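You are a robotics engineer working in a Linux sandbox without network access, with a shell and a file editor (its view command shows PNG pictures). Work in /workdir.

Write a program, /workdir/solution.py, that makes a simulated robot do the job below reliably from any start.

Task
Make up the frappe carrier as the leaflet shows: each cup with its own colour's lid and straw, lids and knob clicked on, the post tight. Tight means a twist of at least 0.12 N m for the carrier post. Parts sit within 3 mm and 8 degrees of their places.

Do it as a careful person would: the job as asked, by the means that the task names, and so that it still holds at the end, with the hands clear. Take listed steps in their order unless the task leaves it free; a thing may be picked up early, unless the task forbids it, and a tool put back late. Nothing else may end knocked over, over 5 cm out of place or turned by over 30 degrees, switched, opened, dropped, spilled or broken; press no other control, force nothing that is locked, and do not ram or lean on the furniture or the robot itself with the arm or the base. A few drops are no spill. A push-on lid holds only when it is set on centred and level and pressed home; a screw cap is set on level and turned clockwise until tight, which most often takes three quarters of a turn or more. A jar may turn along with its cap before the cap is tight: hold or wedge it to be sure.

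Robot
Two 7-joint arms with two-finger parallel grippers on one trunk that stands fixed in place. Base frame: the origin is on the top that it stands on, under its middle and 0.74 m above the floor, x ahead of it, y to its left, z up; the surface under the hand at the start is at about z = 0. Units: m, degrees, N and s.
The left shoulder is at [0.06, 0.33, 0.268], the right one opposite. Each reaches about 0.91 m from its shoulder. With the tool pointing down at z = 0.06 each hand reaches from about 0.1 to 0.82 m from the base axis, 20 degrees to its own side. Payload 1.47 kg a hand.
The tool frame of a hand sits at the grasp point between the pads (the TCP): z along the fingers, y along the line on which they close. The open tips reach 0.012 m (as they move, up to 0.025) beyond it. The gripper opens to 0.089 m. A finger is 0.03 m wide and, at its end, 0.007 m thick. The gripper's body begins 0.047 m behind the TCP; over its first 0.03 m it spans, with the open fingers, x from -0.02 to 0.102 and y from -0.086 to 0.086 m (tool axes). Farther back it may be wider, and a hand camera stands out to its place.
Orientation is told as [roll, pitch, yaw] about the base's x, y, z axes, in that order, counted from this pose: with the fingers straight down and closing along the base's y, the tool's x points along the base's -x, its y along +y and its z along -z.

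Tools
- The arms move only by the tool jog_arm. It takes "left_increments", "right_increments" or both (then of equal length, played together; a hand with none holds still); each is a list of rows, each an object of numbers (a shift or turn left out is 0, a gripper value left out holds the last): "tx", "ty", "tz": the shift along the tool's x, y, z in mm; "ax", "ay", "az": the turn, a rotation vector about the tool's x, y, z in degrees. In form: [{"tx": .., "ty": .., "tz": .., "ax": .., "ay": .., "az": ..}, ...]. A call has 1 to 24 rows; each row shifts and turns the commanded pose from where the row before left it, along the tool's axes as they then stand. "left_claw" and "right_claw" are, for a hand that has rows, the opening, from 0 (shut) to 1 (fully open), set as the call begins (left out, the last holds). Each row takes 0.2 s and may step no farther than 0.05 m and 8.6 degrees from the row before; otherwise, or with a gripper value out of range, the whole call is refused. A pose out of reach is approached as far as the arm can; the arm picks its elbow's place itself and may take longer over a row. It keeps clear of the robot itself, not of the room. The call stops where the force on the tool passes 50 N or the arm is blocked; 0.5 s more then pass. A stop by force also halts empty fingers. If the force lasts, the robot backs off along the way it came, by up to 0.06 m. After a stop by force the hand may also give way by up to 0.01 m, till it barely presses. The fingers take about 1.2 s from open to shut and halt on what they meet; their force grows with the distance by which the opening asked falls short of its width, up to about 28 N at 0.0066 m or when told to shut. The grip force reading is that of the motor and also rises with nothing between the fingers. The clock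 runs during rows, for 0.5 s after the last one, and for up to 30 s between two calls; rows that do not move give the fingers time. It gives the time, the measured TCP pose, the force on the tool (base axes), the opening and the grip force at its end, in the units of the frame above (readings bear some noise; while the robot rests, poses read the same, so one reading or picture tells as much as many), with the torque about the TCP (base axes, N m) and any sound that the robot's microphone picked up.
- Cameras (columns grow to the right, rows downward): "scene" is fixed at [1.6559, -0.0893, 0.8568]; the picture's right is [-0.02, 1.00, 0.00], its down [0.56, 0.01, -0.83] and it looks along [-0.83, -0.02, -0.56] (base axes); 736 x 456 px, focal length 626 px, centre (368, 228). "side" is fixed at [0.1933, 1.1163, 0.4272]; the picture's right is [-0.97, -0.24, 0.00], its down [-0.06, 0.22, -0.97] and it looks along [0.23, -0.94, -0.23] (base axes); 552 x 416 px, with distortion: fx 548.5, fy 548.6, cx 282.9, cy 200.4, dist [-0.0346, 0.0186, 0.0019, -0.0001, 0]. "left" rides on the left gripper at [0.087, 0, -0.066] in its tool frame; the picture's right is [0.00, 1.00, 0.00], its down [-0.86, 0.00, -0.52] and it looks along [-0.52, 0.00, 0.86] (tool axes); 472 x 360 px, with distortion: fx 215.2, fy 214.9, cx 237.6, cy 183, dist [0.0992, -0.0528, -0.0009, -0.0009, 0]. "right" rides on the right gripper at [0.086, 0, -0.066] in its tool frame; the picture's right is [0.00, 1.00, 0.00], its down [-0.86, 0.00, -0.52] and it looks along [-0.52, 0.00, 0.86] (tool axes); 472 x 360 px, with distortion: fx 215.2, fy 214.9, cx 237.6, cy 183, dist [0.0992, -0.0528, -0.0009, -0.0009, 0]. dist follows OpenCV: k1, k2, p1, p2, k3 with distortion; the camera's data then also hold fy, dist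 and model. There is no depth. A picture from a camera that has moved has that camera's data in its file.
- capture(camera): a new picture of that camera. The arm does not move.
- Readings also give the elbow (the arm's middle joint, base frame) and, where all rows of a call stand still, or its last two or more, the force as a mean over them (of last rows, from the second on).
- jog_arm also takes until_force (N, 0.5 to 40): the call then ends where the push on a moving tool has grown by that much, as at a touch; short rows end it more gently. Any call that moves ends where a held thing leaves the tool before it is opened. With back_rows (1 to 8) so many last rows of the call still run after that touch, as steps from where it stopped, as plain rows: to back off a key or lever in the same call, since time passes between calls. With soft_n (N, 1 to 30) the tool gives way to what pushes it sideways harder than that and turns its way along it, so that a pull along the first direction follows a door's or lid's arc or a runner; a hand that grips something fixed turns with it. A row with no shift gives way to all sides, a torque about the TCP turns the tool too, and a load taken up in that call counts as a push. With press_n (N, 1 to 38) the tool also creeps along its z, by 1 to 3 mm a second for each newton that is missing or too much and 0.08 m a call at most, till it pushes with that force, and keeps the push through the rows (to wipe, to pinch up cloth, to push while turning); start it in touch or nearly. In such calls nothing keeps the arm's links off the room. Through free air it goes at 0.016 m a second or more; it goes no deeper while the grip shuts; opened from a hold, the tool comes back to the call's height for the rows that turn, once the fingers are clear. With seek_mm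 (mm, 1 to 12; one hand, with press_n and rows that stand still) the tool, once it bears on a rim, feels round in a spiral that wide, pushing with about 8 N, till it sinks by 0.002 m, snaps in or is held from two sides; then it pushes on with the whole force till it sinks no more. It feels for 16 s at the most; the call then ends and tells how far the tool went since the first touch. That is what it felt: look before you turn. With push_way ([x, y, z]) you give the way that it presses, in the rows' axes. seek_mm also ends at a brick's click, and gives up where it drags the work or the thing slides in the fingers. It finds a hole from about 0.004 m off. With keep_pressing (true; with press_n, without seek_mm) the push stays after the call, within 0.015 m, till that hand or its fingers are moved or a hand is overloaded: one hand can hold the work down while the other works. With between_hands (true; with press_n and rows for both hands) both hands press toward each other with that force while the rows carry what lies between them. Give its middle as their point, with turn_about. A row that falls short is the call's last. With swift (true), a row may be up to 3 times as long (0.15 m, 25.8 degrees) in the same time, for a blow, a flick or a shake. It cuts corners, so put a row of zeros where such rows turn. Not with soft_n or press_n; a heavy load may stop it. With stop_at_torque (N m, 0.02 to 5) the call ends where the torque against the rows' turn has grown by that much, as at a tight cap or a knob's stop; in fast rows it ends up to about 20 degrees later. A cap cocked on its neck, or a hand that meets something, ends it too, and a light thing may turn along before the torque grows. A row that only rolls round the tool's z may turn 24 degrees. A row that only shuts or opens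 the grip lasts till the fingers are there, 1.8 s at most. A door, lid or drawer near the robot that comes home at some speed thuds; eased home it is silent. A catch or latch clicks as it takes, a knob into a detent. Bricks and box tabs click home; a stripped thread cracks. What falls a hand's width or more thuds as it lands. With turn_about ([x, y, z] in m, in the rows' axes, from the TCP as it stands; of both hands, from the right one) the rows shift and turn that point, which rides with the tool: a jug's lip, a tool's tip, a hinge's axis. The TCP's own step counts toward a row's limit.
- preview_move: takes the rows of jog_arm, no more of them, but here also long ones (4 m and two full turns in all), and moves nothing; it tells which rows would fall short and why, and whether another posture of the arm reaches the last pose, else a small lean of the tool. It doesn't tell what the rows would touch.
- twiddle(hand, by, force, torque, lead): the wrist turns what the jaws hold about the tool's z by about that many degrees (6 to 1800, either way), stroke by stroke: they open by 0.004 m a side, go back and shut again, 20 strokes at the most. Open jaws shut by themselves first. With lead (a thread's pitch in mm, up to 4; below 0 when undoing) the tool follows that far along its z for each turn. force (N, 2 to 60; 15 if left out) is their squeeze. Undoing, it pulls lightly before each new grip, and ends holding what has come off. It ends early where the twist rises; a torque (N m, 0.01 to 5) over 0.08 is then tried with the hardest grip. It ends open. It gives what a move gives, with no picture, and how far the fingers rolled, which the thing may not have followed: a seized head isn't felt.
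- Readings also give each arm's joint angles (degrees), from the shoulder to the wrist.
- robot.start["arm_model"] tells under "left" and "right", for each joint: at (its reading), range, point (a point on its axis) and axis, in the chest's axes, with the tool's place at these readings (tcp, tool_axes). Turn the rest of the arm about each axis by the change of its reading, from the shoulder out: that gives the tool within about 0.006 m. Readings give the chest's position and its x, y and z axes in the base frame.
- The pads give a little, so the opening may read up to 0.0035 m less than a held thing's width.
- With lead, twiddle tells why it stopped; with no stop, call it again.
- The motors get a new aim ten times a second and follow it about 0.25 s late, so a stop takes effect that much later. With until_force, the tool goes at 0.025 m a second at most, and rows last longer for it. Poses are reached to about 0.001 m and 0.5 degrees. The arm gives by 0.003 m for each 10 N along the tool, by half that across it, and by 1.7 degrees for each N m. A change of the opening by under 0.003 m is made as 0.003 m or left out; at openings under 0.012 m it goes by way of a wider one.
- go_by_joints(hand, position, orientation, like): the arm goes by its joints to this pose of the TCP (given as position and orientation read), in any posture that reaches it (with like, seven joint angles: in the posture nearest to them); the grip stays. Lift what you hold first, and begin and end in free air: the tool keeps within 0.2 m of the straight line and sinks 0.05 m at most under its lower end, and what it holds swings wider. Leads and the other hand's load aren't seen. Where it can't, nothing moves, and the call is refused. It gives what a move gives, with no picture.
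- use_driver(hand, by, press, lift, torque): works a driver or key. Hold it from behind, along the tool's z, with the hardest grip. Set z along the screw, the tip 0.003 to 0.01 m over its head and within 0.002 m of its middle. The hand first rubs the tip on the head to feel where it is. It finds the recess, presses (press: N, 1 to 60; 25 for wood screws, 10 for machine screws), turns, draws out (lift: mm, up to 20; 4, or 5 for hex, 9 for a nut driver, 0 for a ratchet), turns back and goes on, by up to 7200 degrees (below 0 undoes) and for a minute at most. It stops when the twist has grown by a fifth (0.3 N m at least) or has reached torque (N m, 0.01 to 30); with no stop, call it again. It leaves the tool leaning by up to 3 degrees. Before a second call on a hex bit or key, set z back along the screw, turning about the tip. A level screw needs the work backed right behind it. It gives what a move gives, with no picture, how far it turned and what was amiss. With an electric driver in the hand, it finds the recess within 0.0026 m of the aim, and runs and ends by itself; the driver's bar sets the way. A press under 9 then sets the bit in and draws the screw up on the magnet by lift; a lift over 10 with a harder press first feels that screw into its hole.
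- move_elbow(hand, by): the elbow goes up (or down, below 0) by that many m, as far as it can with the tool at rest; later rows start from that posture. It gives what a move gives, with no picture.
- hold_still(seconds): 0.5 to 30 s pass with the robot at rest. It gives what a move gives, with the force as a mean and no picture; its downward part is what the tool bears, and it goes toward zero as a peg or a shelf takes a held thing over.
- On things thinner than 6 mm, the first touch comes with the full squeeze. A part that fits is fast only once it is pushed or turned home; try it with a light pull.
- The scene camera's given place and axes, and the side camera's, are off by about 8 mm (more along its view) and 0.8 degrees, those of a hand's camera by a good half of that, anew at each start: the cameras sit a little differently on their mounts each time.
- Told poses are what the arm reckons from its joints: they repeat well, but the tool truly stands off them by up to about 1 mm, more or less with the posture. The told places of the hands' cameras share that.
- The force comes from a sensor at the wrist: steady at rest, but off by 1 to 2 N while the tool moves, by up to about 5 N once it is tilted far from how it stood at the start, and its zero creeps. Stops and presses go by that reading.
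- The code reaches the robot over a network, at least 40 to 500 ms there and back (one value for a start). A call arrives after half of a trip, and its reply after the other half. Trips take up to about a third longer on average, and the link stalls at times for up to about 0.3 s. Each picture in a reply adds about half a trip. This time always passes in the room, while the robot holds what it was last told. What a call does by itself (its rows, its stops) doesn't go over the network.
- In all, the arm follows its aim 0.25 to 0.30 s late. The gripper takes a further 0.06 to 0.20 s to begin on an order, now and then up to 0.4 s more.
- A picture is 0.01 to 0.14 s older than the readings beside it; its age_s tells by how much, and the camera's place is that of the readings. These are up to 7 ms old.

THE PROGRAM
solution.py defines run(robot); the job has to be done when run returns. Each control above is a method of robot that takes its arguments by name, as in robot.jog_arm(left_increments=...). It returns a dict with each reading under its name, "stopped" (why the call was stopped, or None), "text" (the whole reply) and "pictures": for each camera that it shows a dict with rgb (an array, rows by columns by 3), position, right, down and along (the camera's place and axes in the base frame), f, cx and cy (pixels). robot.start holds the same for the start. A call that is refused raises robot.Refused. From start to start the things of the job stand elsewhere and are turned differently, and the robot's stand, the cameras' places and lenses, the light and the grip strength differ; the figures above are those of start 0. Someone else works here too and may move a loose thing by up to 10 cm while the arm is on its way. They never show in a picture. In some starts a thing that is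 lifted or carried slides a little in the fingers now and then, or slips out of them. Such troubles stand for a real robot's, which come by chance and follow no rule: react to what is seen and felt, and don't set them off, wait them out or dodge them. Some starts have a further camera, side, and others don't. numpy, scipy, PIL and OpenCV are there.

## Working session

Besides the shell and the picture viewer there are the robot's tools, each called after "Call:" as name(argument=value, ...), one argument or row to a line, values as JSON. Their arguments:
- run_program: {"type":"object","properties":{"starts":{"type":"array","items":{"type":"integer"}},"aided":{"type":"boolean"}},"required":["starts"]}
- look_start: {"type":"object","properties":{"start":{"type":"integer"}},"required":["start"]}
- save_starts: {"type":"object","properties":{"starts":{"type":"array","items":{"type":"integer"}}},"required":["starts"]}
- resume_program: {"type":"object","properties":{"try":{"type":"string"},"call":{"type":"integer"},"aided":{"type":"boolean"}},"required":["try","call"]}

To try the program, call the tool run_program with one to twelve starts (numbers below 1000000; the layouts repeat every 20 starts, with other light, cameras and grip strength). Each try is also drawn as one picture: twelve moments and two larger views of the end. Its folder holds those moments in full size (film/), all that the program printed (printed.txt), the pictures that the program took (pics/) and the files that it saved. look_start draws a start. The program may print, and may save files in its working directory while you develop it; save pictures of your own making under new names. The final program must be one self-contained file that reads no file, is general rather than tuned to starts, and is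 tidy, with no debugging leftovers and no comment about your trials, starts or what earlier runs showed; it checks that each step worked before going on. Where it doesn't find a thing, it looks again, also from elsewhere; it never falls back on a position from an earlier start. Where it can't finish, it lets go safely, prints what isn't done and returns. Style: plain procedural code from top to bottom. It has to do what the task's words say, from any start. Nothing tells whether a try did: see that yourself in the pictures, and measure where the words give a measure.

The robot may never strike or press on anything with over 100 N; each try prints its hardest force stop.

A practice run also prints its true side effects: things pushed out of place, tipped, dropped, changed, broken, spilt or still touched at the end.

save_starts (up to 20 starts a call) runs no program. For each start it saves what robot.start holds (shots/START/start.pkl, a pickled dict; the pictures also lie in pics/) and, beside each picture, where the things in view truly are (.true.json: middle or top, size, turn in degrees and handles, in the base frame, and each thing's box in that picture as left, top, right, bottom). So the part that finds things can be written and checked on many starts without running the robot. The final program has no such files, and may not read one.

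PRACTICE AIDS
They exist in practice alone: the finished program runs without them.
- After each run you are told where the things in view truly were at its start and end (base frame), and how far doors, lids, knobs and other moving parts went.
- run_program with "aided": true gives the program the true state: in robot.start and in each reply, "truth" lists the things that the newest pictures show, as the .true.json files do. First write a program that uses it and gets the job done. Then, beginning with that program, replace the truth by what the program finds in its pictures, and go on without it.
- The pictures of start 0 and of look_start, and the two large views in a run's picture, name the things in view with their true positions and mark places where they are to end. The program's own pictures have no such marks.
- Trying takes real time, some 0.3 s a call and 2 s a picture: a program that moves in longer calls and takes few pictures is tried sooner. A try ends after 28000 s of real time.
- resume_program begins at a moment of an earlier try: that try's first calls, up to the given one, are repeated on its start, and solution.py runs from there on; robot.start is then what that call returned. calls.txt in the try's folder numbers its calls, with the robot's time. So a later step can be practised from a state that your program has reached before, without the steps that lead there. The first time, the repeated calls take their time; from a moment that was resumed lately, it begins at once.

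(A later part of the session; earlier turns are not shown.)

```bash
cd /workdir && cat src/b_see.py
```

```text
# ---------------------------------------------------------------- pictures

def make_view(hand, picture, tool, gap):
    """An undistorted picture with its field of edge directions and the pose that it was taken from."""
    lens = np.array([[picture['f'], 0, picture['cx']], [0, picture.get('fy', picture['f']), picture['cy']], [0, 0, 1]])
    rows, columns = picture['rgb'].shape[:2]
    u, v = cv2.initUndistortRectifyMap(lens, np.array(picture.get('dist', np.zeros(5)), float), None, lens,
                                       (columns, rows), cv2.CV_32FC1)
    image = cv2.remap(picture['rgb'].astype(np.float32), u, v, cv2.INTER_CUBIC, borderMode=cv2.BORDER_REPLICATE)
    image = cv2.GaussianBlur(image, (0, 0), 0.7)
    du, dv = cv2.Sobel(image, -1, 1, 0) / 8, cv2.Sobel(image, -1, 0, 1) / 8
    uu, vv, uv = (du * du).sum(2), (dv * dv).sum(2), (du * dv).sum(2)
    edges = cv2.GaussianBlur(np.stack([uu - vv, 2 * uv], 2) / (uu + vv + 40)[..., None], (0, 0), 0.7)
    return dict(hand=hand, image=image, edges=edges, tool=tool, gap=gap, load=[], lens=lens,
                valid=(u > 2) & (v > 2) & (u < columns - 3) & (v < rows - 3), eye=np.array(picture['position'], float),
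                axes=np.stack([picture['right'], picture['down'], picture['along']], 1))


def camera(view):
    """The camera's place and axes, corrected for how it sits on its mount."""
    mount = state['mount'][view['hand']]
    return view['eye'] + view['axes'] @ mount[:3], view['axes'] @ turned(mount[3:])


def project(view, points, tangents=None):
    """Pixels of points; with tangents, also the unit normals of the curves there."""
    eye, axes = (part.astype(np.float32) for part in camera(view))
    local = (np.asarray(points, np.float32) - eye) @ axes
    flat = local[..., :2] / np.maximum(local[..., 2:], 0.005)
    pixels = flat * np.diag(view['lens'])[:2].astype(np.float32) + view['lens'][:2, 2].astype(np.float32)
    if tangents is None:
        return pixels
    along = tangents @ axes
    along = along[..., :2] - flat * along[..., 2:]
    return pixels, unit(np.stack([along[..., 1], -along[..., 0]], -1))


def sample(image, pixels, outside=0):
    return cv2.remap(image, np.ascontiguousarray(pixels, np.float32), None, cv2.INTER_LINEAR, borderValue=outside)


def fill(image, pixels, value):
    hull = cv2.convexHull(np.clip(np.round(pixels), -8000, 8000).astype(np.int32))
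    cv2.fillConvexPoly(image, hull, float(value))


def cover(view, thing):
    """For each pixel, the height below which this thing is hidden by the others or by the fingers."""
    pieces = [piece for other in parts() if other is not thing and not other.get('held') for piece in slices(other)]
    pieces += [slab_corners(name) for name in ('carrier', 'rack') if things[name]['p'] is not None and name != thing['kind']]
    pieces.sort(key=lambda piece: piece[:, 2].mean())
    heights = np.full(view['valid'].shape, -0.1, np.float32)
    for piece in pieces:
        fill(heights, project(view, piece), piece[:, 2].mean() - 0.002)
    for piece in view['load'] if not thing.get('held') else []:
        fill(heights, project(view, piece), 9)
    for low, high in finger_boxes(view['gap']) if view['tool'] else []:
        corners = np.stack(np.meshgrid(*zip(low, high)), -1).reshape(-1, 3)
        fill(heights, project(view, view['tool'][0] + corners @ view['tool'][1].T), 9)
    heights[~view['valid']] = 9
    return cv2.dilate(heights, np.ones((5, 5), np.uint8))


# ---------------------------------------------------------------- models of what the camera sees

@functools.lru_cache(None)
def solid_model(kind, count):
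    """About count points on the rings and sides of a part, then a few on its faces for their paint.

    Columns: radius, height, angle, side (for points of a silhouette line), weight, and the normals of two faces.
    """
    shape, rows, paints = SHAPES[kind], [], []
    steps = np.diff(shape, axis=0)
    normals = unit(np.column_stack([steps[:, 1], -steps[:, 0]]))
    spacing = (2 * np.pi * shape[:, 0].sum() + 2 * steps[:, 1].sum()) / count
    for k in range(1, len(shape) - 1):
        n = max(2, round(2 * np.pi * shape[k, 0] / spacing))
        rows += [[*shape[k], (i + 0.5) * 2 * np.pi / n, 0, PROFILES[kind][k][2], *normals[k - 1], *normals[k]] for i in range(n)]
    for k in np.flatnonzero(steps[:, 1] > 0.003):
        n = max(1, round(steps[k, 1] / spacing))
        rows += [[*(shape[k] + steps[k] * (i + 0.5) / n), 0, side, 1, *normals[k], *normals[k]] for i in range(n) for side in (1, -1)]
    for k, row in enumerate(PROFILES[kind]):
        spots = [(0.35, 0.3), (0.5, -0.3), (0.65, 0), (0.8, 0)] if k < len(steps) and steps[k, 1] else [(0.45, 0.8), (0.45, 2.9), (0.45, 5)]
        for share, angle in (spots if row[3] else []):
            rows.append([*(shape[k] + steps[k] * share), angle, 0, 1, *normals[k], *normals[k]])
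            paints.append(row[3])
    return np.array(rows, np.float32), np.array(paints)


@functools.lru_cache(None)
def flat_model(kind, count):
    """Points and tangents on the edges of a flat thing in its own frame, then points for its paints."""
    if kind == 'leaflet':
        lines = [[(-0.2, s), (0.2, s)] for s in (0.0, 0.095, 0.182, 0.267, 0.297)]
        lines += [[(u, 0.095 if abs(u) == 0.1 else 0), (u, 0.267)] for u in (-0.21, -0.1, 0, 0.1, 0.21)]
        lines = [on_leaflet(*np.transpose(line)) for line in lines]
        spots = [(on_leaflet(u, 0.045), 'grey') for u in (-0.18, -0.025, 0.02, 0.18)]
        spots += [(on_leaflet(u, s), 'grey') for u, s in ((-0.18, 0.15), (-0.08, 0.24), (0.02, 0.22), (0.08, 0.22), (0.17, 0.28))]
        spots += [(on_leaflet(u, s), 'ink') for u, s in ((-0.15, 0.215), (-0.05, 0.12), (-0.108, 0.04), (0.07, 0.045), (0.13, 0.045))]
        spots += [((u, -0.015, 0), 'wood') for u in (-0.18, -0.06, 0.06, 0.18)]
    else:
        x, y, z = SLABS[kind]
        lines = [[(x - 0.015, y, z), (0.015 - x, y, z)], [(-x, y - 0.015, z), (-x, 0.015 - y, z)]]
        lines = [np.array(line) * [sign, sign, 1] for line in lines for sign in (1, -1)]
        spots = [((u, v, z), 'grey') for u in (-0.42, -0.2, 0.2, 0.42) for v in (-0.14, 0.14)]
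    wells = []
    if kind == 'carrier':
        wells = [(xy, radius) for group, radius in ((CUP_WELLS.values(), 0.0253), (TIN_WELLS.values(), 0.02), (POT_WELLS, 0.0157)) for xy in group]
        spots = [((u, v, z), 'wood') for u in (-0.083, 0, 0.083) for v in (-0.07, 0.07)]
        spots += [((u + d, v, WELL_FLOOR + 0.002), colour) for colour, (u, v) in CUP_WELLS.items() for d in (-0.006, 0.006)]
    spacing = (sum(np.linalg.norm(b - a) for a, b in lines) + sum(2 * np.pi * radius for _, radius in wells)) / count
    rows = []
    for a, b in lines:
        n = max(1, round(np.linalg.norm(b - a) / spacing))
        rows += [[*(a + (b - a) * (i + 0.5) / n), *unit(b - a)] for i in range(n)]
    for (u, v), radius in wells:
        n = max(2, round(2 * np.pi * radius / spacing))
        rows += [[*([u, v, z] + radius * spoke), *np.cross(spoke, UP)] for spoke in level(np.arange(n) * 2 * np.pi / n)]
    rows += [[*spot, 1, 0, 0] for spot, _ in spots]
    return np.array(rows, np.float32), np.array([paint for _, paint in spots])


def outline(kind, p, a, eye, count):
    """Model points, tangents and weights (0 where unseen) for many poses, and the paints of the last points."""
    p, a = p.astype(np.float32), a.astype(np.float32)
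    if kind not in SHAPES:
        rows, paints = flat_model(kind, count)
        axes = np.stack([a, np.cross(UP, a), np.broadcast_to(UP, a.shape)], 1).astype(np.float32)
        return p[:, None] + rows[:, :3] @ axes, rows[:, 3:] @ axes, np.ones((len(p), len(rows)), np.float32), paints
    rows, paints = solid_model(kind, count)
    r, z, angle, side, plain, r1, z1, r2, z2 = rows.T
    sight = eye.astype(np.float32) - p
    high = np.sum(sight * a, 1, keepdims=True)
    toward = sight - high * a
    far = np.linalg.norm(toward, axis=1, keepdims=True) + 1e-6
    axes = np.stack([toward / far, np.cross(a, toward / far), a], 1)
    graze = (r - z1 * (high - z) / np.maximum(r1, 1e-6)) / far
    cos = np.where(side != 0, np.clip(graze, -1, 1), np.cos(angle))
    sin = np.where(side != 0, side * np.sqrt(1 - cos * cos), np.sin(angle))
    facing, next_facing = (nr * (far * cos - r) + nz * (high - z) for nr, nz in ((r1, z1), (r2, z2)))
    first, second = facing > 0, next_facing > 0
    weight = np.where(side != 0, np.abs(graze) < 1, np.where(first & second, plain, first | second))
    weight[:, -len(paints):] *= np.clip(2.5 * facing[:, -len(paints):] / np.hypot(far, high) - 0.25, 0, 1)
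    for radius, height in SHAPES[kind][1:-1].astype(np.float32):
        share = (height - z) / (high - z + 1e-7)
        beside = (r * cos * (1 - share) + share * far) ** 2 + (r * sin * (1 - share)) ** 2
        weight = weight * ~((share > 1e-4) & (share < 1) & (beside < (radius - 2e-4) ** 2))
    points = np.stack([r * cos, r * sin, z + 0 * cos], 2)
    tangents = np.where(side[:, None] != 0, np.stack([-z1 * cos, -z1 * sin, r1 + 0 * cos], 2), np.stack([-sin, cos, 0 * cos], 2))
    return p[:, None] + points @ axes, tangents @ axes, weight.astype(np.float32), paints


def has_paint(view, pixels, name):
    """From 0 to 1, how well the colours at these pixels agree with a paint."""
    colours = (sample(view['image'], pixels) + 8) / (state['white'][view['hand']] + 8)
    values = cv2.cvtColor(colours.astype(np.float32), cv2.COLOR_RGB2HSV)
    values[..., 0] = (values[..., 0] + 60) % 360 - 60
    low, high = np.transpose(PAINTS[name])
    return np.clip(1 + np.minimum(values - low, high - values) / (5, 0.08, 0.15), 0, 1).prod(-1)


def rate(thing, p, a, views, covers, count):
    """How well poses of a thing agree with the pictures (up to 1), and how many pictures' worth of it is in sight."""
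    edge, sight, paint = np.zeros(len(p)), np.zeros(len(p)), {}
    for view, hidden in zip(views, covers):
        pixels = project(view, p)
        margin = 100 if thing['kind'] in SHAPES else 2000
        near = np.flatnonzero(np.all((pixels > -margin) & (pixels < np.add(hidden.shape[::-1], margin)), 1))
        for chunk in np.array_split(near, len(near) * count // 100000 + 1) if len(near) else []:
            points, tangents, weight, paints = outline(thing['kind'], p[chunk], a[chunk], camera(view)[0], count)
            pixels, normals = project(view, points, tangents)
            shown = weight * (sample(hidden, pixels, 9) < points[..., 2])
            n = points.shape[1] - len(paints)
            field, u, v = sample(view['edges'], pixels[:, :n]), normals[:, :n, 0], normals[:, :n, 1]
            share = shown[:, :n] / (weight[:, :n].sum(1, keepdims=True) + 1e-6)
            edge[chunk] += np.sum(share * (field[..., 0] * (u * u - v * v) + field[..., 1] * 2 * u * v), 1)
            sight[chunk] += share.sum(1)
            for name in set(paints):
                columns = n + np.flatnonzero(paints == name)
                agrees = has_paint(view, pixels[:, columns], thing['colour'] if name == 'own' else name)
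                totals = paint.setdefault(name, np.zeros((2, len(p))))
                totals[:, chunk] += np.sum(shown[:, columns] * agrees, 1), shown[:, columns].sum(1)
    doubt = sum(np.log(0.05 + 0.95 * good / (every + 1e-6)) * every / (every + 0.5) for good, every in paint.values())
    judged = sum(every / (every + 0.5) for _, every in paint.values())
    return np.exp((doubt - 0.02) / (judged + 0.03)) * (0.25 + 0.75 * edge / (sight + 0.02)), sight


def match(thing, views):
    """How well the thing's present pose agrees with the pictures, and how much of it they show."""
    score, sight = rate(thing, thing['p'][None], thing['a'][None], views, [cover(view, thing) for view in views], 100)
    return score[0], sight[0]


def crowded(thing, p, a):
    """Which poses would put a part where another one is."""
    clash = np.zeros(len(p), bool)
    if thing['kind'] in SHAPES:
        centre = p + a * size(thing)[1] / 2
        for other in parts():
            if other is not thing and not other.get('held'):
                along = (centre - other['p']) @ other['a']
                beside = np.linalg.norm(centre - other['p'] - along[:, None] * other['a'], axis=1)
                clash |= (beside < size(other)[0] + 0.5 * size(thing)[0]) & (along > -0.003) & (along < size(other)[1] + 0.003)
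    return clash


def coloured_spots(thing, views, covers, spots, heights):
    """The spots over which the part's colour shows at one of these heights."""
    points = np.concatenate([np.column_stack([spots, np.full(len(spots), height)]) for height in heights])
    points = np.resize(points, (len(points) // 1000 + 1, 1000, 3))
    good, every = 0, 0
    for view, hidden in zip(views, covers):
        pixels = project(view, points)
        shown = sample(hidden, pixels, 9) < points[..., 2]
        good, every = good + shown * has_paint(view, pixels, thing['colour']), every + shown
    share = (good / (every + 0.5)).ravel()[:len(spots) * len(heights)].reshape(-1, len(spots)).max(0)
    return spots[share >= 0.4 * share.max()]


def search(thing, views, spots, tipped=False, axes=None):
    """The best pose of a resting thing, evolved from first guesses with its middle over these spots."""
    covers, solid = [cover(view, thing) for view in views], thing['kind'] in SHAPES

    def any_axes(n):
        if not solid:
            return level(random.uniform(0, 2 * np.pi, n))
        lean = np.radians(random.choice([0, 20, 20, 40, 55, 70, 85, 85, 85, 90, 140, 180], n) * tipped)[:, None]
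        return np.cos(lean) * UP + np.sin(lean) * level(random.uniform(0, 2 * np.pi, n))

    if solid:
        spots = coloured_spots(thing, views, covers, spots, (0.012, 0.03, 0.055) if tipped else (0.008 + size(thing)[1] * 0.6,))
        spots = np.tile(spots, (np.clip(8000 // len(spots), 1, 200) if tipped else 1, 1))
    free = [1, 1, 0] if not solid else [tipped] * 3
    xy, axes = spots, any_axes(len(spots)) if axes is None else np.broadcast_to(axes, (len(spots), 3))
    stages = [(150, 1.0), (60, 0.8), (30, 0.6), (12, 0.4), (6, 0.25), (3, 0.15), (1, 0)] if any(free) else [(30, 0.6), (6, 0.3), (1, 0)]
    for stage, (keep, spread) in enumerate(stages):
        p = np.concatenate([rest(thing, xy[i:i + 5000], axes[i:i + 5000]) for i in range(0, len(xy), 5000)])
        scores, sight = rate(thing, p, axes, views, covers, (70 if stage else 30) * (1 if solid else 2))
        scores *= ~crowded(thing, p, axes) * np.where(axes[:, 2] < -0.2, 0.85, 1)
        order = np.argsort(-scores * sight / (sight + 0.3))[:5000]
        if keep == 1:
            return scores[order[0]], p[order[0]], axes[order[0]]
        cells = np.round(np.column_stack([xy[order] / 0.01, axes[order] * 2]) / spread)
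        best = order[np.sort(np.unique(cells, axis=0, return_index=True)[1])[:keep]]
        brood = max(12, 400 // keep)
        noise = random.normal(size=(len(best) * brood, 5)) * spread * random.uniform(0.2, 1.5, (len(best) * brood, 1))
        noise[::brood] = 0
        xy = np.repeat(xy[best], brood, 0) + noise[:, :2] * (0.005 if solid else 0.012)
        axes = unit(np.repeat(axes[best], brood, 0) + noise[:, 2:] * free * (0.2 if solid else 0.08))
        if tipped and spread > 0.5:
            axes[1::3] = any_axes(len(axes[1::3]))


def edge_offsets(thing, view, hidden, reach):
    """How far the picture's edges lie from the outline (pixels), their weights, and how a shift of each point changes that."""
    eye, axes = camera(view)
    points, tangents, weight, paints = outline(thing['kind'], thing['p'][None], thing['a'][None], eye, 200 if thing['kind'] in SHAPES else 400)
    points, tangents, weight = (values[0, :-len(paints)] for values in (points, tangents, weight))
    pixels, normals = project(view, points, tangents)
    steps = np.arange(-reach - 1, reach + 1.01, 0.5)
    strip = sample(view['image'], pixels[:, None] + steps[:, None] * normals[:, None])
    change, steps = strip[:, 2:] - strip[:, :-2], steps[2:-2]
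    # The carrier's top is brighter and redder than its wells, its sides and the mat.
    strength = np.maximum(0, change @ [0.9, 0.3, -0.2]) if thing['kind'] == 'carrier' else np.linalg.norm(change, axis=2)
    before, here, after = strength[:, :-2], strength[:, 1:-1], strength[:, 2:]
    peaks = here * (here >= before) * (here >= after)
    best = np.arange(len(points)), np.argmax(np.sqrt(peaks) * np.exp(-0.8 * (steps / reach) ** 2), 1)
    offsets = steps[best[1]] + 0.25 * (before - after)[best] / np.minimum((before - 2 * here + after)[best], -1e-6)
    weight = weight * (sample(hidden, pixels[None], 9)[0] < points[:, 2]) * np.clip((peaks[best] - 3) / 9, 0, 1)
    local = (points - eye) @ axes
    depth = np.maximum(local[:, 2:], 0.005)
    slope = np.column_stack([normals, -np.sum(normals * local[:, :2] / depth, 1)]) * view['lens'][0, 0] / depth
    return points, offsets * (weight > 0), weight, slope @ axes.T


def fit(thing, views, play, reaches=(3, 2, 1.5, 1.5), axes=np.eye(3), pivot=None, mount=False):
    """Pulls the thing's outline onto the edges in the pictures; with mount, the camera's seat is fitted too.

    play is how far the thing may be off: along the axes, then round them (radians) about the pivot.
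    """
    pivot = thing['p'] if pivot is None else pivot
    stiffness = 1 / np.r_[play, [0.008] * 3 + [0.01] * 3 if mount else []] ** 2
    moved = np.r_[np.zeros(6), state['mount'][views[0]['hand']] if mount else []]
    for reach in reaches:
        rows, offsets, weights = [], [], []
        for view in views:
            points, offset, weight, slope = edge_offsets(thing, view, cover(view, thing), reach)
            eye, seat = camera(view)
            columns = [slope @ axes, np.cross(points - pivot, slope) @ axes]
            rows.append(np.hstack(columns + ([-slope @ seat, -np.cross(points - eye, slope) @ seat] if mount else [])))
            offsets.append(offset)
            weights.append(weight)
        rows, offsets, weights = np.vstack(rows), np.concatenate(offsets), np.concatenate(weights)
        step = np.zeros(len(moved))
        for width in (reach, reach / 2, reach / 3, reach / 3):
            weighted = rows.T * 0.5 * weights / (1 + ((offsets - rows @ step) / width) ** 2)
            step = np.linalg.solve(weighted @ rows + np.diag(stiffness), weighted @ offsets - stiffness * moved)
        moved += step
        turn = turned(axes @ step[3:6])
        thing['p'], thing['a'] = pivot + axes @ step[:3] + turn @ (thing['p'] - pivot), turn @ thing['a']
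        pivot = pivot + axes @ step[:3]
        if mount:
            state['mount'][views[0]['hand']] = moved[6:].copy()


def spots_round(centre, radius, step):
    grid = np.mgrid[-radius:radius:step, -radius:radius:step].reshape(2, -1).T
    return centre[:2] + grid[np.linalg.norm(grid, axis=1) <= radius]


def list_things():
    things.clear()
    names = [(kind, kind, 'grey') for kind in ('carrier', 'mat', 'leaflet', 'rack')]
    names += [(f'{colour} {kind}', kind, colour) for kind in ('cup', 'lid', 'straw') for colour in COLOURS]
    names += [('sugar tin', 'tin', 'pink'), ('coffee tin', 'tin', 'brown'), ('knob', 'knob', 'brown'), ('post', 'post', 'grey')]
    names += [(f'milk pot {n}', 'pot', 'grey') for n in range(1, 5)]
    for name, kind, colour in names:
        things[name] = dict(name=name, kind=kind, colour=colour, p=None, a=UP)


def balance(views):
    """Takes the bare mat in these pictures of one camera as its neutral colour."""
    mat = things['mat']
    points = mat['p'] + random.uniform([-1, -1, 1], [1, 1, 1], (1, 800, 3)) * SLABS['mat'] @ frame(mat).T
    colours = [sample(view['image'], project(view, points))[sample(cover(view, mat), project(view, points), 9) < 0] for view in views]
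    state['white'][views[0]['hand']] = np.median(np.concatenate(colours), 0)


def find(thing, views, spots, sure=0.66):
    """The score and the best pose of a part over these spots; standing is tried first, and preferred."""
    best = search(thing, views, spots)
    for wanted, where in ((sure, spots_round(best[1], 0.016, 0.004)), (0.5, spots[::2])):
        if best[0] < wanted:
            other = search(thing, views, where, True)
            best = other if other[0] > best[0] + 0.03 and tilt(other[2]) > 6 else best
    return best
```

```bash
cd /workdir && cat src/c_arm.py
```

```text
# ---------------------------------------------------------------- the arm and the room round it

def call(control, **arguments):
    try:
        state['reply'] = getattr(state['robot'], control)(**arguments)
    except state['robot'].Refused as refusal:
        raise RuntimeError(f'{control} was refused: {refusal}')
    return state['reply']


def reading(name):
    return np.array(state['reply'][f"{state['hand']}_{name}"], float)


def tool_pose():
    return reading('position'), Rotation.from_euler('xyz', reading('orientation'), degrees=True).as_matrix() * [-1, 1, -1]


def shoulder(hand=None):
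    start = state['robot'].start
    return np.add(start['chest position'], start['arm_model'][hand or state['hand']]['point'][0])


def chain(joints):
    """For rows of joint angles: the tool's places and axes, and a point and the direction of each joint's axis."""
    model = state['robot'].start['arm_model'][state['hand']]
    turn = np.tile(np.eye(3), (len(joints), 1, 1))
    shift = np.tile(state['robot'].start['chest position'], (len(joints), 1))
    points, axes = [], []
    for i, (point, axis) in enumerate(zip(np.array(model['point']), unit(np.array(model['axis'])))):
        points.append(turn @ point + shift)
        axes.append(turn @ axis)
        turn = turn @ turned(np.radians(joints[:, i:i + 1] - model['at'][i]) * axis)
        shift = points[-1] - turn @ point
    return turn @ model['tcp'] + shift, turn @ np.transpose(model['tool_axes']), np.stack(points, 1), np.stack(axes, 1)


def postures(places, turns):
    """Joint angles with the elbow up for these tool poses, which of them are within easy reach, and the joints' places."""
    model = state['robot'].start['arm_model'][state['hand']]
    low, high = np.transpose(model['range'])
    joints = np.tile([0.0, 0, 0, 90, 0, 90, 0], (len(places), 1))
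    wrist = places - 0.2 * turns[:, :, 2] - shoulder()
    joints[:, 0] = np.degrees(np.arctan2(wrist[:, 1], wrist[:, 0])) * model['axis'][0][2]
    _, now, _, axes = chain(joints)
    rest_of_turn = Rotation.from_matrix(turns @ now.transpose(0, 2, 1)).as_quat()
    joints[:, 6] = 2 * np.degrees(np.arctan2(np.sum(rest_of_turn[:, :3] * axes[:, 6], 1), rest_of_turn[:, 3]))
    free = [0, 1, 3, 4, 5, 6]
    for _ in range(20):
        place, now, points, axes = chain(joints)
        error = np.hstack([places - place, 0.3 * Rotation.from_matrix(turns @ now.transpose(0, 2, 1)).as_rotvec()])
        slopes = np.concatenate([np.cross(axes, place[:, None] - points), 0.3 * axes], 2)[:, free]
        step = np.linalg.solve(slopes @ slopes.transpose(0, 2, 1) + 1e-4 * np.eye(6), slopes @ error[:, :, None])[:, :, 0]
        joints[:, free] += np.degrees(step / np.maximum(1, np.abs(step).max(1, keepdims=True) / 0.4))
        joints[:, 6] = (joints[:, 6] + 180) % 360 - 180
        joints[:, :6] = np.clip(joints[:, :6], low[:6] + 5, high[:6] - 5)
    easy = (np.linalg.norm(error, axis=1) < 0.001) & (np.abs(joints[:, 6]) < 145) & (joints[:, 5] > 10)
    return joints, easy & (np.linalg.norm(points[:, 5] - shoulder(), axis=1) < 0.638), points


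def box_points(boxes, spacing):
    points = []
    for a, b in np.array(boxes):
        grid = np.stack(np.meshgrid(*[np.linspace(i, j, int(abs(j - i) / spacing) + 2) for i, j in zip(a, b)]), -1).reshape(-1, 3)
        points.append(grid[np.any(np.isclose(grid, a) | np.isclose(grid, b), 1)])
    return np.concatenate(points).astype(np.float32)


@functools.lru_cache(None)
def hand_points(gap):
    """Points on the finger tips, and on the rest of the hand, in tool axes."""
    fingers = finger_boxes(gap)
    return box_points(fingers[:4], 0.007), box_points([*fingers[4:], *HAND], 0.014)


def cells(points):
    """Where points lie on the height map, whose cells are 2 mm wide."""
    return (points[..., :2] + np.float32([0.3, 1.0])) / np.float32(0.002)


def obstacles(skip=None):
    """Maps of the height of all that is known, widened by 2, 8, 20 and 48 mm."""
    pieces = [piece for other in parts() if other is not skip and not other.get('held') for piece in slices(other)]
    pieces += [slab_corners(name) for name in SLABS if things[name]['p'] is not None]
    pieces += [[x, y, top] + radius * level(np.arange(16) * np.pi / 8) for x, y, radius, top in state['fixtures']]
    leaflet = things['leaflet']
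    for up in np.linspace(0, LEAFLET[1], 40) if leaflet['p'] is not None else []:
        strip = on_leaflet(np.array([-1, 1, 1, -1]) * LEAFLET[0], [up, up, LEAFLET[1] + 0.01, LEAFLET[1] + 0.01])
        strip[:, 2] = strip[0, 2] + 0.006
        pieces.append(leaflet['p'] + strip @ frame(leaflet).T)
    heights = np.zeros((900, 750), np.float32)
    for piece in sorted(pieces, key=lambda piece: piece[:, 2].max()):
        fill(heights, cells(piece), piece[:, 2].max())
    kernels = [cv2.getStructuringElement(shape, (3, 3)) for shape in (cv2.MORPH_RECT, cv2.MORPH_CROSS, cv2.MORPH_CROSS)]
    maps = {}
    for n in range(24):
        heights = cv2.dilate(heights, kernels[n % 3])
        if 2 * n + 2 in (2, 8, 20, 48):
            maps[2 * n + 2] = heights
    return maps


def headroom(heights, points):
    """For each row of points, by how much the lowest one clears the height map."""
    below = cv2.remap(heights, np.ascontiguousarray(cells(points), np.float32), None, cv2.INTER_NEAREST)
    return (points[..., 2] - below).min(1)


def carried(points, places, turns):
    """Points in tool axes, for each of these tool poses."""
    return places[:, None].astype(np.float32) + points @ turns.transpose(0, 2, 1).astype(np.float32)


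def arm_headroom(maps, joints):
    """By how much the upper arm, the forearm and the wrist clear the things under them."""
    links = [joints[:, a] + (joints[:, b] - joints[:, a]) * share for a, b in ((1, 3), (3, 5), (5, 6)) for share in (0.25, 0.5, 0.75, 1)]
    return headroom(maps[48], np.stack(links, 1)) - 0.05


def pose_costs(places, turns, gap, maps):
    """How awkward it is to come down on these tool poses: infinite where the hand would touch or the arm not reach."""
    tips, body = hand_points(round(float(gap), 3))
    costs = (1 + turns[:, 2, 2]) * 1.5
    costs[turns[:, 2, 2] > 0.04] = np.inf
    for points, least, margin, wider in ((tips, 0.001, 2, 8), (body, 0.005, 8, 20)):
        left = np.flatnonzero(np.isfinite(costs))
        for chunk in np.array_split(left, len(left) // 300 + 1) if len(left) else []:
            world = carried(points, places[chunk], turns[chunk])
            costs[chunk] += np.where(headroom(maps[margin], world) < least, np.inf, 0.5 * (headroom(maps[wider], world) < least))
    left = np.flatnonzero(np.isfinite(costs))
    if len(left):
        joints, easy, points = postures(places[left], turns[left])
        easy &= (arm_headroom(maps, points) > 0) & (np.linalg.norm(points[:, 5] + 0.07 * UP - shoulder(), axis=1) < 0.642)
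        costs[left] += np.where(easy, 0.3 * (joints[:, 6] / 145) ** 4 + 0.2 * (joints[:, 4] / 90) ** 2, np.inf)
    return costs


def tool_poses(p, a, feet, axes):
    """For each way of holding a part (its foot and axis in tool axes), 24 tool poses round the part at p, a."""
    spokes = rings(np.array([[1.0, 0]]), a, 24)[0]
    part = np.stack([spokes, np.cross(a, spokes), np.broadcast_to(a, spokes.shape)], 2)
    radial = unit(np.cross([0, -1, 0], axes))
    turns = part @ np.stack([radial, np.cross(axes, radial), axes], 1)[:, None]
    return (p - (turns @ feet[:, None, :, None])[..., 0]).reshape(-1, 3), turns.reshape(-1, 3, 3)


def load():
    """The part in the hand, with its pose brought up to date; None if the hand is empty."""
    for thing in parts():
        if thing.get('held'):
            place, turn = tool_pose()
            thing['p'], thing['a'] = place + turn @ thing['held'][0], turn @ thing['held'][1]
            return thing
    return None


def follow(poses, step=0.04, claw=None, **options):
    """Moves the tool through these poses in straight lines; tells why it was stopped, if it was."""
    rows, (place, turn) = [], tool_pose()
    for goal, goal_turn in poses:
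        spin = Rotation.from_matrix(turn.T @ goal_turn).as_rotvec()
        count = int(max(np.linalg.norm(goal - place) / step, np.degrees(np.linalg.norm(spin)) / 8)) + 1
        for i in range(count):
            shift = (goal - place) / count @ turn @ turned(spin * i / count)
            rows.append(dict(zip(('tx', 'ty', 'tz', 'ax', 'ay', 'az'), np.r_[shift * 1000, np.degrees(spin) / count].tolist())))
        place, turn = goal, goal_turn
    if claw is not None:
        options[state['hand'] + '_claw'] = float(np.clip(claw / FULL_GAP, 0, 1))
    for chunk in np.array_split(rows, (len(rows) - 1) // 24 + 1):
        stopped = call('jog_arm', **{state['hand'] + '_increments': list(chunk)}, **options)['stopped']
        if load() and reading('finger_gap') < 0.4 * load()['width']:
            raise RuntimeError(f"the {load()['name']} slipped out of the fingers")
        if stopped:
            return stopped
    return None


def rise(height, **options):
    place, turn = tool_pose()
    return follow([(place + height * UP, turn)], **options)


def set_gap(gap):
    follow([tool_pose()], claw=gap)


def swing(turn, place):
    """A tool's orientation as its lean (a rotation vector) and its turn from the direction of the arm."""
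    axis = np.cross(-UP, turn[:, 2])
    lean = unit(axis) * np.arctan2(np.linalg.norm(axis), -turn[2, 2])
    ahead, arm = turned(-lean) @ turn[:, 0], place - 0.2 * turn[:, 2] - shoulder()
    heading = np.arctan2(arm[1], arm[0])
    return np.r_[lean, heading + (np.arctan2(ahead[1], ahead[0]) - heading + np.pi) % (2 * np.pi) - np.pi]


def on_top(xy):
    """How far points lie inside the part of the table between the robot and the mat's far side."""
    corners = [shoulder('left'), shoulder('right'), *slab_corners('mat')] if things['mat']['p'] is not None else None
    if corners is None:
        return np.ones(xy.shape[:-1])
    hull = cv2.convexHull(np.float32(corners)[:, :2].copy())[:, 0]
    sides = unit(np.roll(hull, -1, 0) - hull)
    return ((xy[..., None, 1] - hull[:, 1]) * sides[:, 0] - (xy[..., None, 0] - hull[:, 0]) * sides[:, 1]).min(-1)


def travel(goal, goal_turn, claw=None):
    """Goes up, across and down to a pose, on the lowest way that is clear, within reach and over the table."""
    (place, turn), maps, held = tool_pose(), obstacles(), load()
    points = np.vstack(hand_points(round(float(reading('finger_gap')), 3)) + (hand_points(round(claw, 3)) if claw else ()))
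    if held:
        points = np.vstack([points, (slices(held).reshape(-1, 3) - place) @ turn]).astype(np.float32)
    first, last = swing(turn, place), swing(goal_turn, goal)
    way = (goal - place) * [1, 1, 0]
    share = np.linspace(0, 1, int(max(np.linalg.norm(way) / 0.025, np.degrees(np.abs(last - first)).max() / 6)) + 2)[:, None]
    angles = first + (last - first) * share
    turns = turned(angles[:, :3]) @ turned(angles[:, 3:] * UP) * [1, -1, -1]
    routes = []
    for bulge in (0, 0.06, -0.06, 0.12, -0.12, 0.2, -0.2) if np.linalg.norm(way) > 0.1 else (0,):
        path = (place + way * share + np.cross(UP, unit(way)) * bulge * np.sin(np.pi * share)) * [1, 1, 0]
        needed = 0.015 - headroom(maps[20], carried(points, path, turns))
        needed[[0, -1]] = place[2], goal[2]
        path[:, 2] = np.minimum(np.maximum.accumulate(needed), np.maximum.accumulate(needed[::-1])[::-1])
        path[:, 2] = np.max([path[:, 2], np.r_[path[1:, 2], 0], np.r_[0, path[:-1, 2]]], 0)
        _, easy, joints = postures(path, turns)
        risk = 3 * np.mean(np.clip(0.12 - on_top(path), 0, 1)) if held else 0
        routes.append((path[:, 2].mean() + 0.2 * abs(bulge) + risk + np.mean(~easy | (arm_headroom(maps, joints) < 0)), path))
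    path = min(routes, key=lambda route: route[0])[1]
    if path[0, 2] > place[2] + 0.004:
        expect(rise(path[0, 2] - place[2], step=0.03))
    expect(follow([*zip(path[1:], turns[1:]), (path[-1], goal_turn), (goal, goal_turn)], claw=claw))
    if np.linalg.norm(reading('position') - goal) > 0.006:
        expect(follow([(goal, goal_turn)]))


def expect(stopped):
    if stopped:
        raise RuntimeError(f'the arm was stopped: {stopped}')


def go_by_joints(place, turn):
    joints = postures(place[None], turn[None])[0][0]
    angles = Rotation.from_matrix(turn * [-1, 1, -1]).as_euler('xyz', degrees=True)
    expect(call('go_by_joints', hand=state['hand'], position=place.tolist(), orientation=angles.tolist(), like=joints.tolist())['stopped'])


def upright_tool(heading):
    """The tool pointing down with its camera on this side."""
    return turned(heading * UP) * [1, -1, -1]


def park():
    """Takes the hand up and out to its own side."""
    side = np.sign(shoulder()[1])
    rise(max(0, 0.4 - reading('position')[2]))
    go_by_joints(shoulder() * [1, 1, 0] + [0.15, 0.25 * side, 0.42], upright_tool(side))
```

```bash
cd /workdir && cat src/d_look.py
```

```text
# ---------------------------------------------------------------- looking

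FLAT_PLAY = (0.02, 0.02, 1e-5, 1e-5, 1e-5, 0.1)


def look(name=None):
    name = name or state['hand']
    picture = state['robot'].capture(camera=name)['pictures'][name]
    view = make_view(name, picture, tool_pose() if name == state['hand'] else None, reading('finger_gap'))
    state['count'] = view['number'] = state['count'] + 1
    if load():
        view['load'] = slices(load())
    elif name == state['hand']:
        state['views'] = state['views'][-13:] + [view]
    return view


def views_of(thing):
    """The pictures taken since the thing last moved."""
    return [view for view in state['views'] if view['number'] > thing.get('moved', 0)]


def look_at(point, distance, earlier=(), lowest=0.0):
    """Takes a picture of a point, from as different a side as it can from those of the earlier pictures."""
    start = state['robot'].start
    picture, maps = start['pictures'][state['hand']], obstacles()
    turn = Rotation.from_euler('xyz', start[state['hand'] + '_orientation'], degrees=True).as_matrix() * [-1, 1, -1]
    eye, along = (picture['position'] - np.array(start[state['hand'] + '_position'])) @ turn, picture['along'] @ turn
    leans = np.radians([-30, -15, 0, 15, 0, 15])
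    feet = eye + along * distance * np.array([1, 1, 1, 1, 1.3, 1.3])[:, None]
    places, turns = tool_poses(point, UP, feet, -np.column_stack([np.sin(leans), 0 * leans, np.cos(leans)]))
    places[:, 2] = np.maximum(places[:, 2], lowest)
    costs = pose_costs(places - 0.02 * UP, turns, FULL_GAP, {margin: maps[max(margin, 20)] for margin in maps})
    sights = places + turns @ eye - point
    costs += 0.5 * np.linalg.norm(places - reading('position'), axis=1) + 3 * np.linalg.norm(sights, axis=1) + 2 * (unit(sights)[:, 2] < 0.7)
    costs += 0.7 * (headroom(maps[2], point + sights[:, None] * np.linspace(0.06 / distance, 1, 40)[:, None]) < 0)
    for view in earlier:
        costs += 2 * np.exp(-np.sum((unit(sights) - unit(view['eye'] - point)) ** 2, 1) / 0.25)
    if not np.isfinite(costs.min()):
        raise RuntimeError('there is no place to look from')
    travel(places[np.argmin(costs)], turns[np.argmin(costs)], FULL_GAP)
    return look()


def table_spots(step, margin):
    spots = spots_round(things['mat']['p'], 0.8, step)
    return spots[(on_top(spots) > -margin) | (inside('mat', spots) > -0.13) & (on_top(spots) > -2 * margin)]


def adopt(thing, found, views):
    """Takes over a pose that a search gave, and sharpens it."""
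    thing['score'], thing['p'], thing['a'] = found
    fit(thing, views, (0.004, 0.004, 0.001) + (0.1 if tilt(thing['a']) > 1 else 1e-4,) * 3, pivot=middle(thing))
    straws = [things[colour + ' straw'] for colour in COLOURS]
    if thing['kind'] == 'straw' and all(s['p'] is not None and tilt(s['a']) < 10 and not s.get('placed') for s in straws):
        feet = np.array([straw['p'] for straw in straws]) * [1, 1, 0]
        if np.abs(feet - feet.mean(0)).max() < 0.07:
            things['rack'].update(p=feet.mean(0), a=np.linalg.svd(feet - feet.mean(0))[2][0])


def find_carrier():
    """Finds the carrier from afar, then from close by, and with it how the cameras sit."""
    carrier = things['carrier']
    for attempt in range(4):
        scene = look('scene')
        score, p, a = search(carrier, [scene], np.tile(spots_round(np.array([0.45, 0.0]), 0.5, 0.01), (12, 1)))
        far = p if score > 0.4 else np.array([0.45, 0.25 * (attempt - 1.5), 0])
        views = [look_at(far, 0.4, lowest=0.36)]
        score, p, a = search(carrier, views, np.tile(spots_round(far, 0.08 if score > 0.4 else 0.35, 0.008), (30, 1)))
        if score > 0.55:
            carrier['p'], carrier['a'] = p, a
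            state['mount']['scene'][:3] = np.clip((p - far) @ scene['axes'], -0.04, 0.04)
            return scene, views
    raise RuntimeError('the carrier is nowhere to be seen')


def find_flat(name, views, spots, axes):
    thing = things[name]
    tries = [search(thing, views, spots, axes=axes())]
    while max(found[0] for found in tries) < 0.45 and len(tries) < 4:
        tries.append(search(thing, views, spots, axes=axes()))
    thing['score'], thing['p'], thing['a'] = max(tries, key=lambda found: found[0])
    fit(thing, views, FLAT_PLAY, (6, 4, 3, 2))


def calibrate(views):
    """Finds how the hand's camera sits on its mount, from four pictures of the carrier."""
    carrier = things['carrier']
    while len(views) < 4:
        views.append(look_at(carrier['p'], 0.3, views, lowest=0.23))
    fit(carrier, views, FLAT_PLAY, (10, 8, 6, 4, 3, 2, 2, 1.5), mount=True)
    if match(carrier, views)[0] < 0.6:
        raise RuntimeError('the pictures of the carrier do not agree')
    balance(views)


def survey():
    """Finds the carrier, the mat, the leaflet and all the parts."""
    scene, views = find_carrier()
    carrier, mat = things['carrier'], things['mat']
    fit(carrier, [scene], (1e-5,) * 6, (6, 4, 3, 2), mount=True)
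    find_flat('mat', [scene] + views, spots_round(carrier['p'], 0.1, 0.003), lambda: carrier['a'])
    balance([scene])
    spots = np.tile(spots_round(carrier['p'], 0.6, 0.015), (8, 1))
    away = np.arctan2(*(spots - carrier['p'][:2]).T[::-1])
    find_flat('leaflet', [scene] + views, spots, lambda: level(away - np.pi / 2 + random.uniform(-1.1, 1.1, len(spots))))
    calibrate(views)
    look_round()
    for name in ('mat', 'leaflet'):
        fit(things[name], state['views'], FLAT_PLAY, (8, 6, 4, 3, 2))
    balance(state['views'])
    loose = [thing for thing in things.values() if thing['kind'] in SHAPES]
    spots = table_spots(0.004, 0.04)
    for thing in loose:
        found = search(thing, state['views'], spots[inside('mat', spots) > -0.03])
        if found[0] > 0.38:
            adopt(thing, found, state['views'])
    for thing in loose:
        if thing['p'] is None or match(thing, state['views'])[0] < 0.6:
            found = find(thing, state['views'], spots)
            if found[0] > 0.38:
                adopt(thing, found, state['views'])
    if things['post']['p'] is not None:
        state['fixtures'].append((*things['post']['p'][:2], 0.006, 0.022))


def look_round(count=3):
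    """Takes pictures of both ends of the mat."""
    mat = things['mat']
    for end in sorted((mat['p'] + 0.28 * mat['a'], mat['p'] - 0.28 * mat['a']), key=lambda end: end[1]):
        views = []
        while len(views) < count:
            views.append(look_at(end, 0.34, views, lowest=0.23))


def seek(thing):
    """Looks for a part that isn't where it was: first round its last place, then over the whole table."""
    last, thing['p'], thing['moved'] = thing['p'], None, state['count']
    if last is not None:
        last = np.r_[last[:2], 0.02]
        for _ in range(2):
            look_at(last, 0.32, views_of(thing), lowest=0.2)
        found = find(thing, views_of(thing), spots_round(last, 0.16, 0.004), 1)
        if found[0] > 0.55:
            return adopt(thing, found, views_of(thing))
    for point in (things['mat']['p'], (things['mat']['p'] + shoulder() * [1, 1, 0]) / 2):
        look_at(point, 0.4, views_of(thing), lowest=0.25)
    look_round(2)
    found = find(thing, views_of(thing), table_spots(0.004, 0.1), 1)
    if found[0] < 0.42:
        raise RuntimeError(f"the {thing['name']} is nowhere to be seen")
    return adopt(thing, found, views_of(thing))


def review(view, target):
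    """Follows other loose parts that this picture shows to have moved."""
    for thing in parts():
        if thing is not target and not thing.get('placed') and np.linalg.norm(middle(thing) - view['eye']) < 0.45:
            score, sight = match(thing, [view])
            if sight > 0.7 and score < 0.2:
                found = search(thing, [view], spots_round(thing['p'], 0.13, 0.003))
                if found[0] > 0.6 and np.linalg.norm(found[1] - thing['p']) > 0.008:
                    thing['moved'] = view['number'] - 1
                    adopt(thing, found, [view])


def locate(thing):
    """Measures a loose part from the hand's pose above it; tells whether the hand is still in place to take it."""
    view, before = look(), (middle(thing), thing['a'])
    review(view, thing)
    fit(thing, [view], (0.004, 0.004, 1e-4, 1e-4, 1e-4, 1e-4), (6, 4, 2))
    score = match(thing, [view])[0]
    if score < 0.4 or np.linalg.norm(middle(thing) - before[0]) > 0.008:
        found = find(thing, [view], spots_round(before[0], 0.13, 0.003))
        thing['moved'] = view['number'] - 1
        if found[0] < 0.5:
            seek(thing)
        else:
            adopt(thing, found, [view])
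        return False
    rim = ground(thing['p'] + 0.5 * SHAPES[thing['kind']][1, 0] * level(np.arange(8) * np.pi / 4))
    if score < 0.62 or tilt(thing['a']) > 1 or np.ptp(rim) > 0:
        if thing.get('studied', -1) < thing.get('moved', 0):
            views = [view, look_at(middle(thing), 0.2, [view])]
            views.append(look_at(middle(thing), 0.2, views))
            adopt(thing, find(thing, views, spots_round(middle(thing), 0.015, 0.003), 1), views)
            thing['studied'] = state['count']
            return False
    fit(thing, [view], (0.003, 0.003, 3e-4) + (0.01 if tilt(thing['a']) > 1 else 1e-4,) * 3, pivot=middle(thing))
    return True


def measure_grip(thing, view, play):
    """Measures how the part sits between the fingers, allowing for a slide or a swivel."""
    place, turn = view['tool']
    pivot, hidden = place + turn[:, 2] * (finger_reach(thing['width']) - 0.008), [cover(view, thing)]
    p, a, unmoved = thing['p'], thing['a'], None
    for spread, count in ((0.1, 200), (1, 2500), (0.35, 600), (0.12, 300)):
        noise = random.normal(size=(count, 3)) * spread * random.uniform(0.2, 1.2, (count, 1)) * (0.005, 0.009, 0.2)
        noise[0] = 0
        swivel = turned(noise[:, 2:] * turn[:, 1])
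        feet, axes = pivot + swivel @ (p - pivot) + noise[:, :2] @ turn[:, ::2].T, swivel @ a
        scores = rate(thing, feet, axes, [view], hidden, 100)[0]
        p, a, unmoved = feet[np.argmax(scores)], axes[np.argmax(scores)], unmoved or scores.max()
    if scores.max() > unmoved + 0.05:
        thing['p'], thing['a'], play = p, a, (0.003, 0.003, 0.08)
    fit(thing, [view], (play[0], 0.0007, play[1], 0.015, play[2], 0.015), axes=turn, pivot=pivot)
    thing['held'], view['load'] = ((thing['p'] - place) @ turn, thing['a'] @ turn), slices(thing)
    return match(thing, [view])[0]


def measure_carrier(view):
    """Brings the carrier's pose up to date, and with it that of the parts on it; tells whether it was seen."""
    carrier = things['carrier']
    placed = [(thing, (thing['p'] - carrier['p']) @ frame(carrier)) for thing in parts() if thing.get('placed')]

    def take_along():
        for thing, local in placed:
            thing['p'] = on_carrier(*local)

    before = carrier['p'], carrier['a']
    fit(carrier, [view], (0.002, 0.002, 1e-5, 1e-5, 1e-5, 0.01), (4, 2, 1.5))
    take_along()
    score, sight = match(carrier, [view])
    if score < 0.45 and sight > 0.1:
        spots = np.tile(spots_round(before[0], 0.12, 0.004), (4, 1))
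        found = search(carrier, [view], spots, axes=unit(before[1] + random.normal(size=(len(spots), 3)) * [0.2, 0.2, 0]))
        carrier['p'], carrier['a'] = found[1:] if found[0] > max(0.45, score + 0.1) else before
        take_along()
        fit(carrier, [view], (0.002, 0.002, 1e-5, 1e-5, 1e-5, 0.01))
        take_along()
    return match(carrier, [view])[0] > 0.35
```

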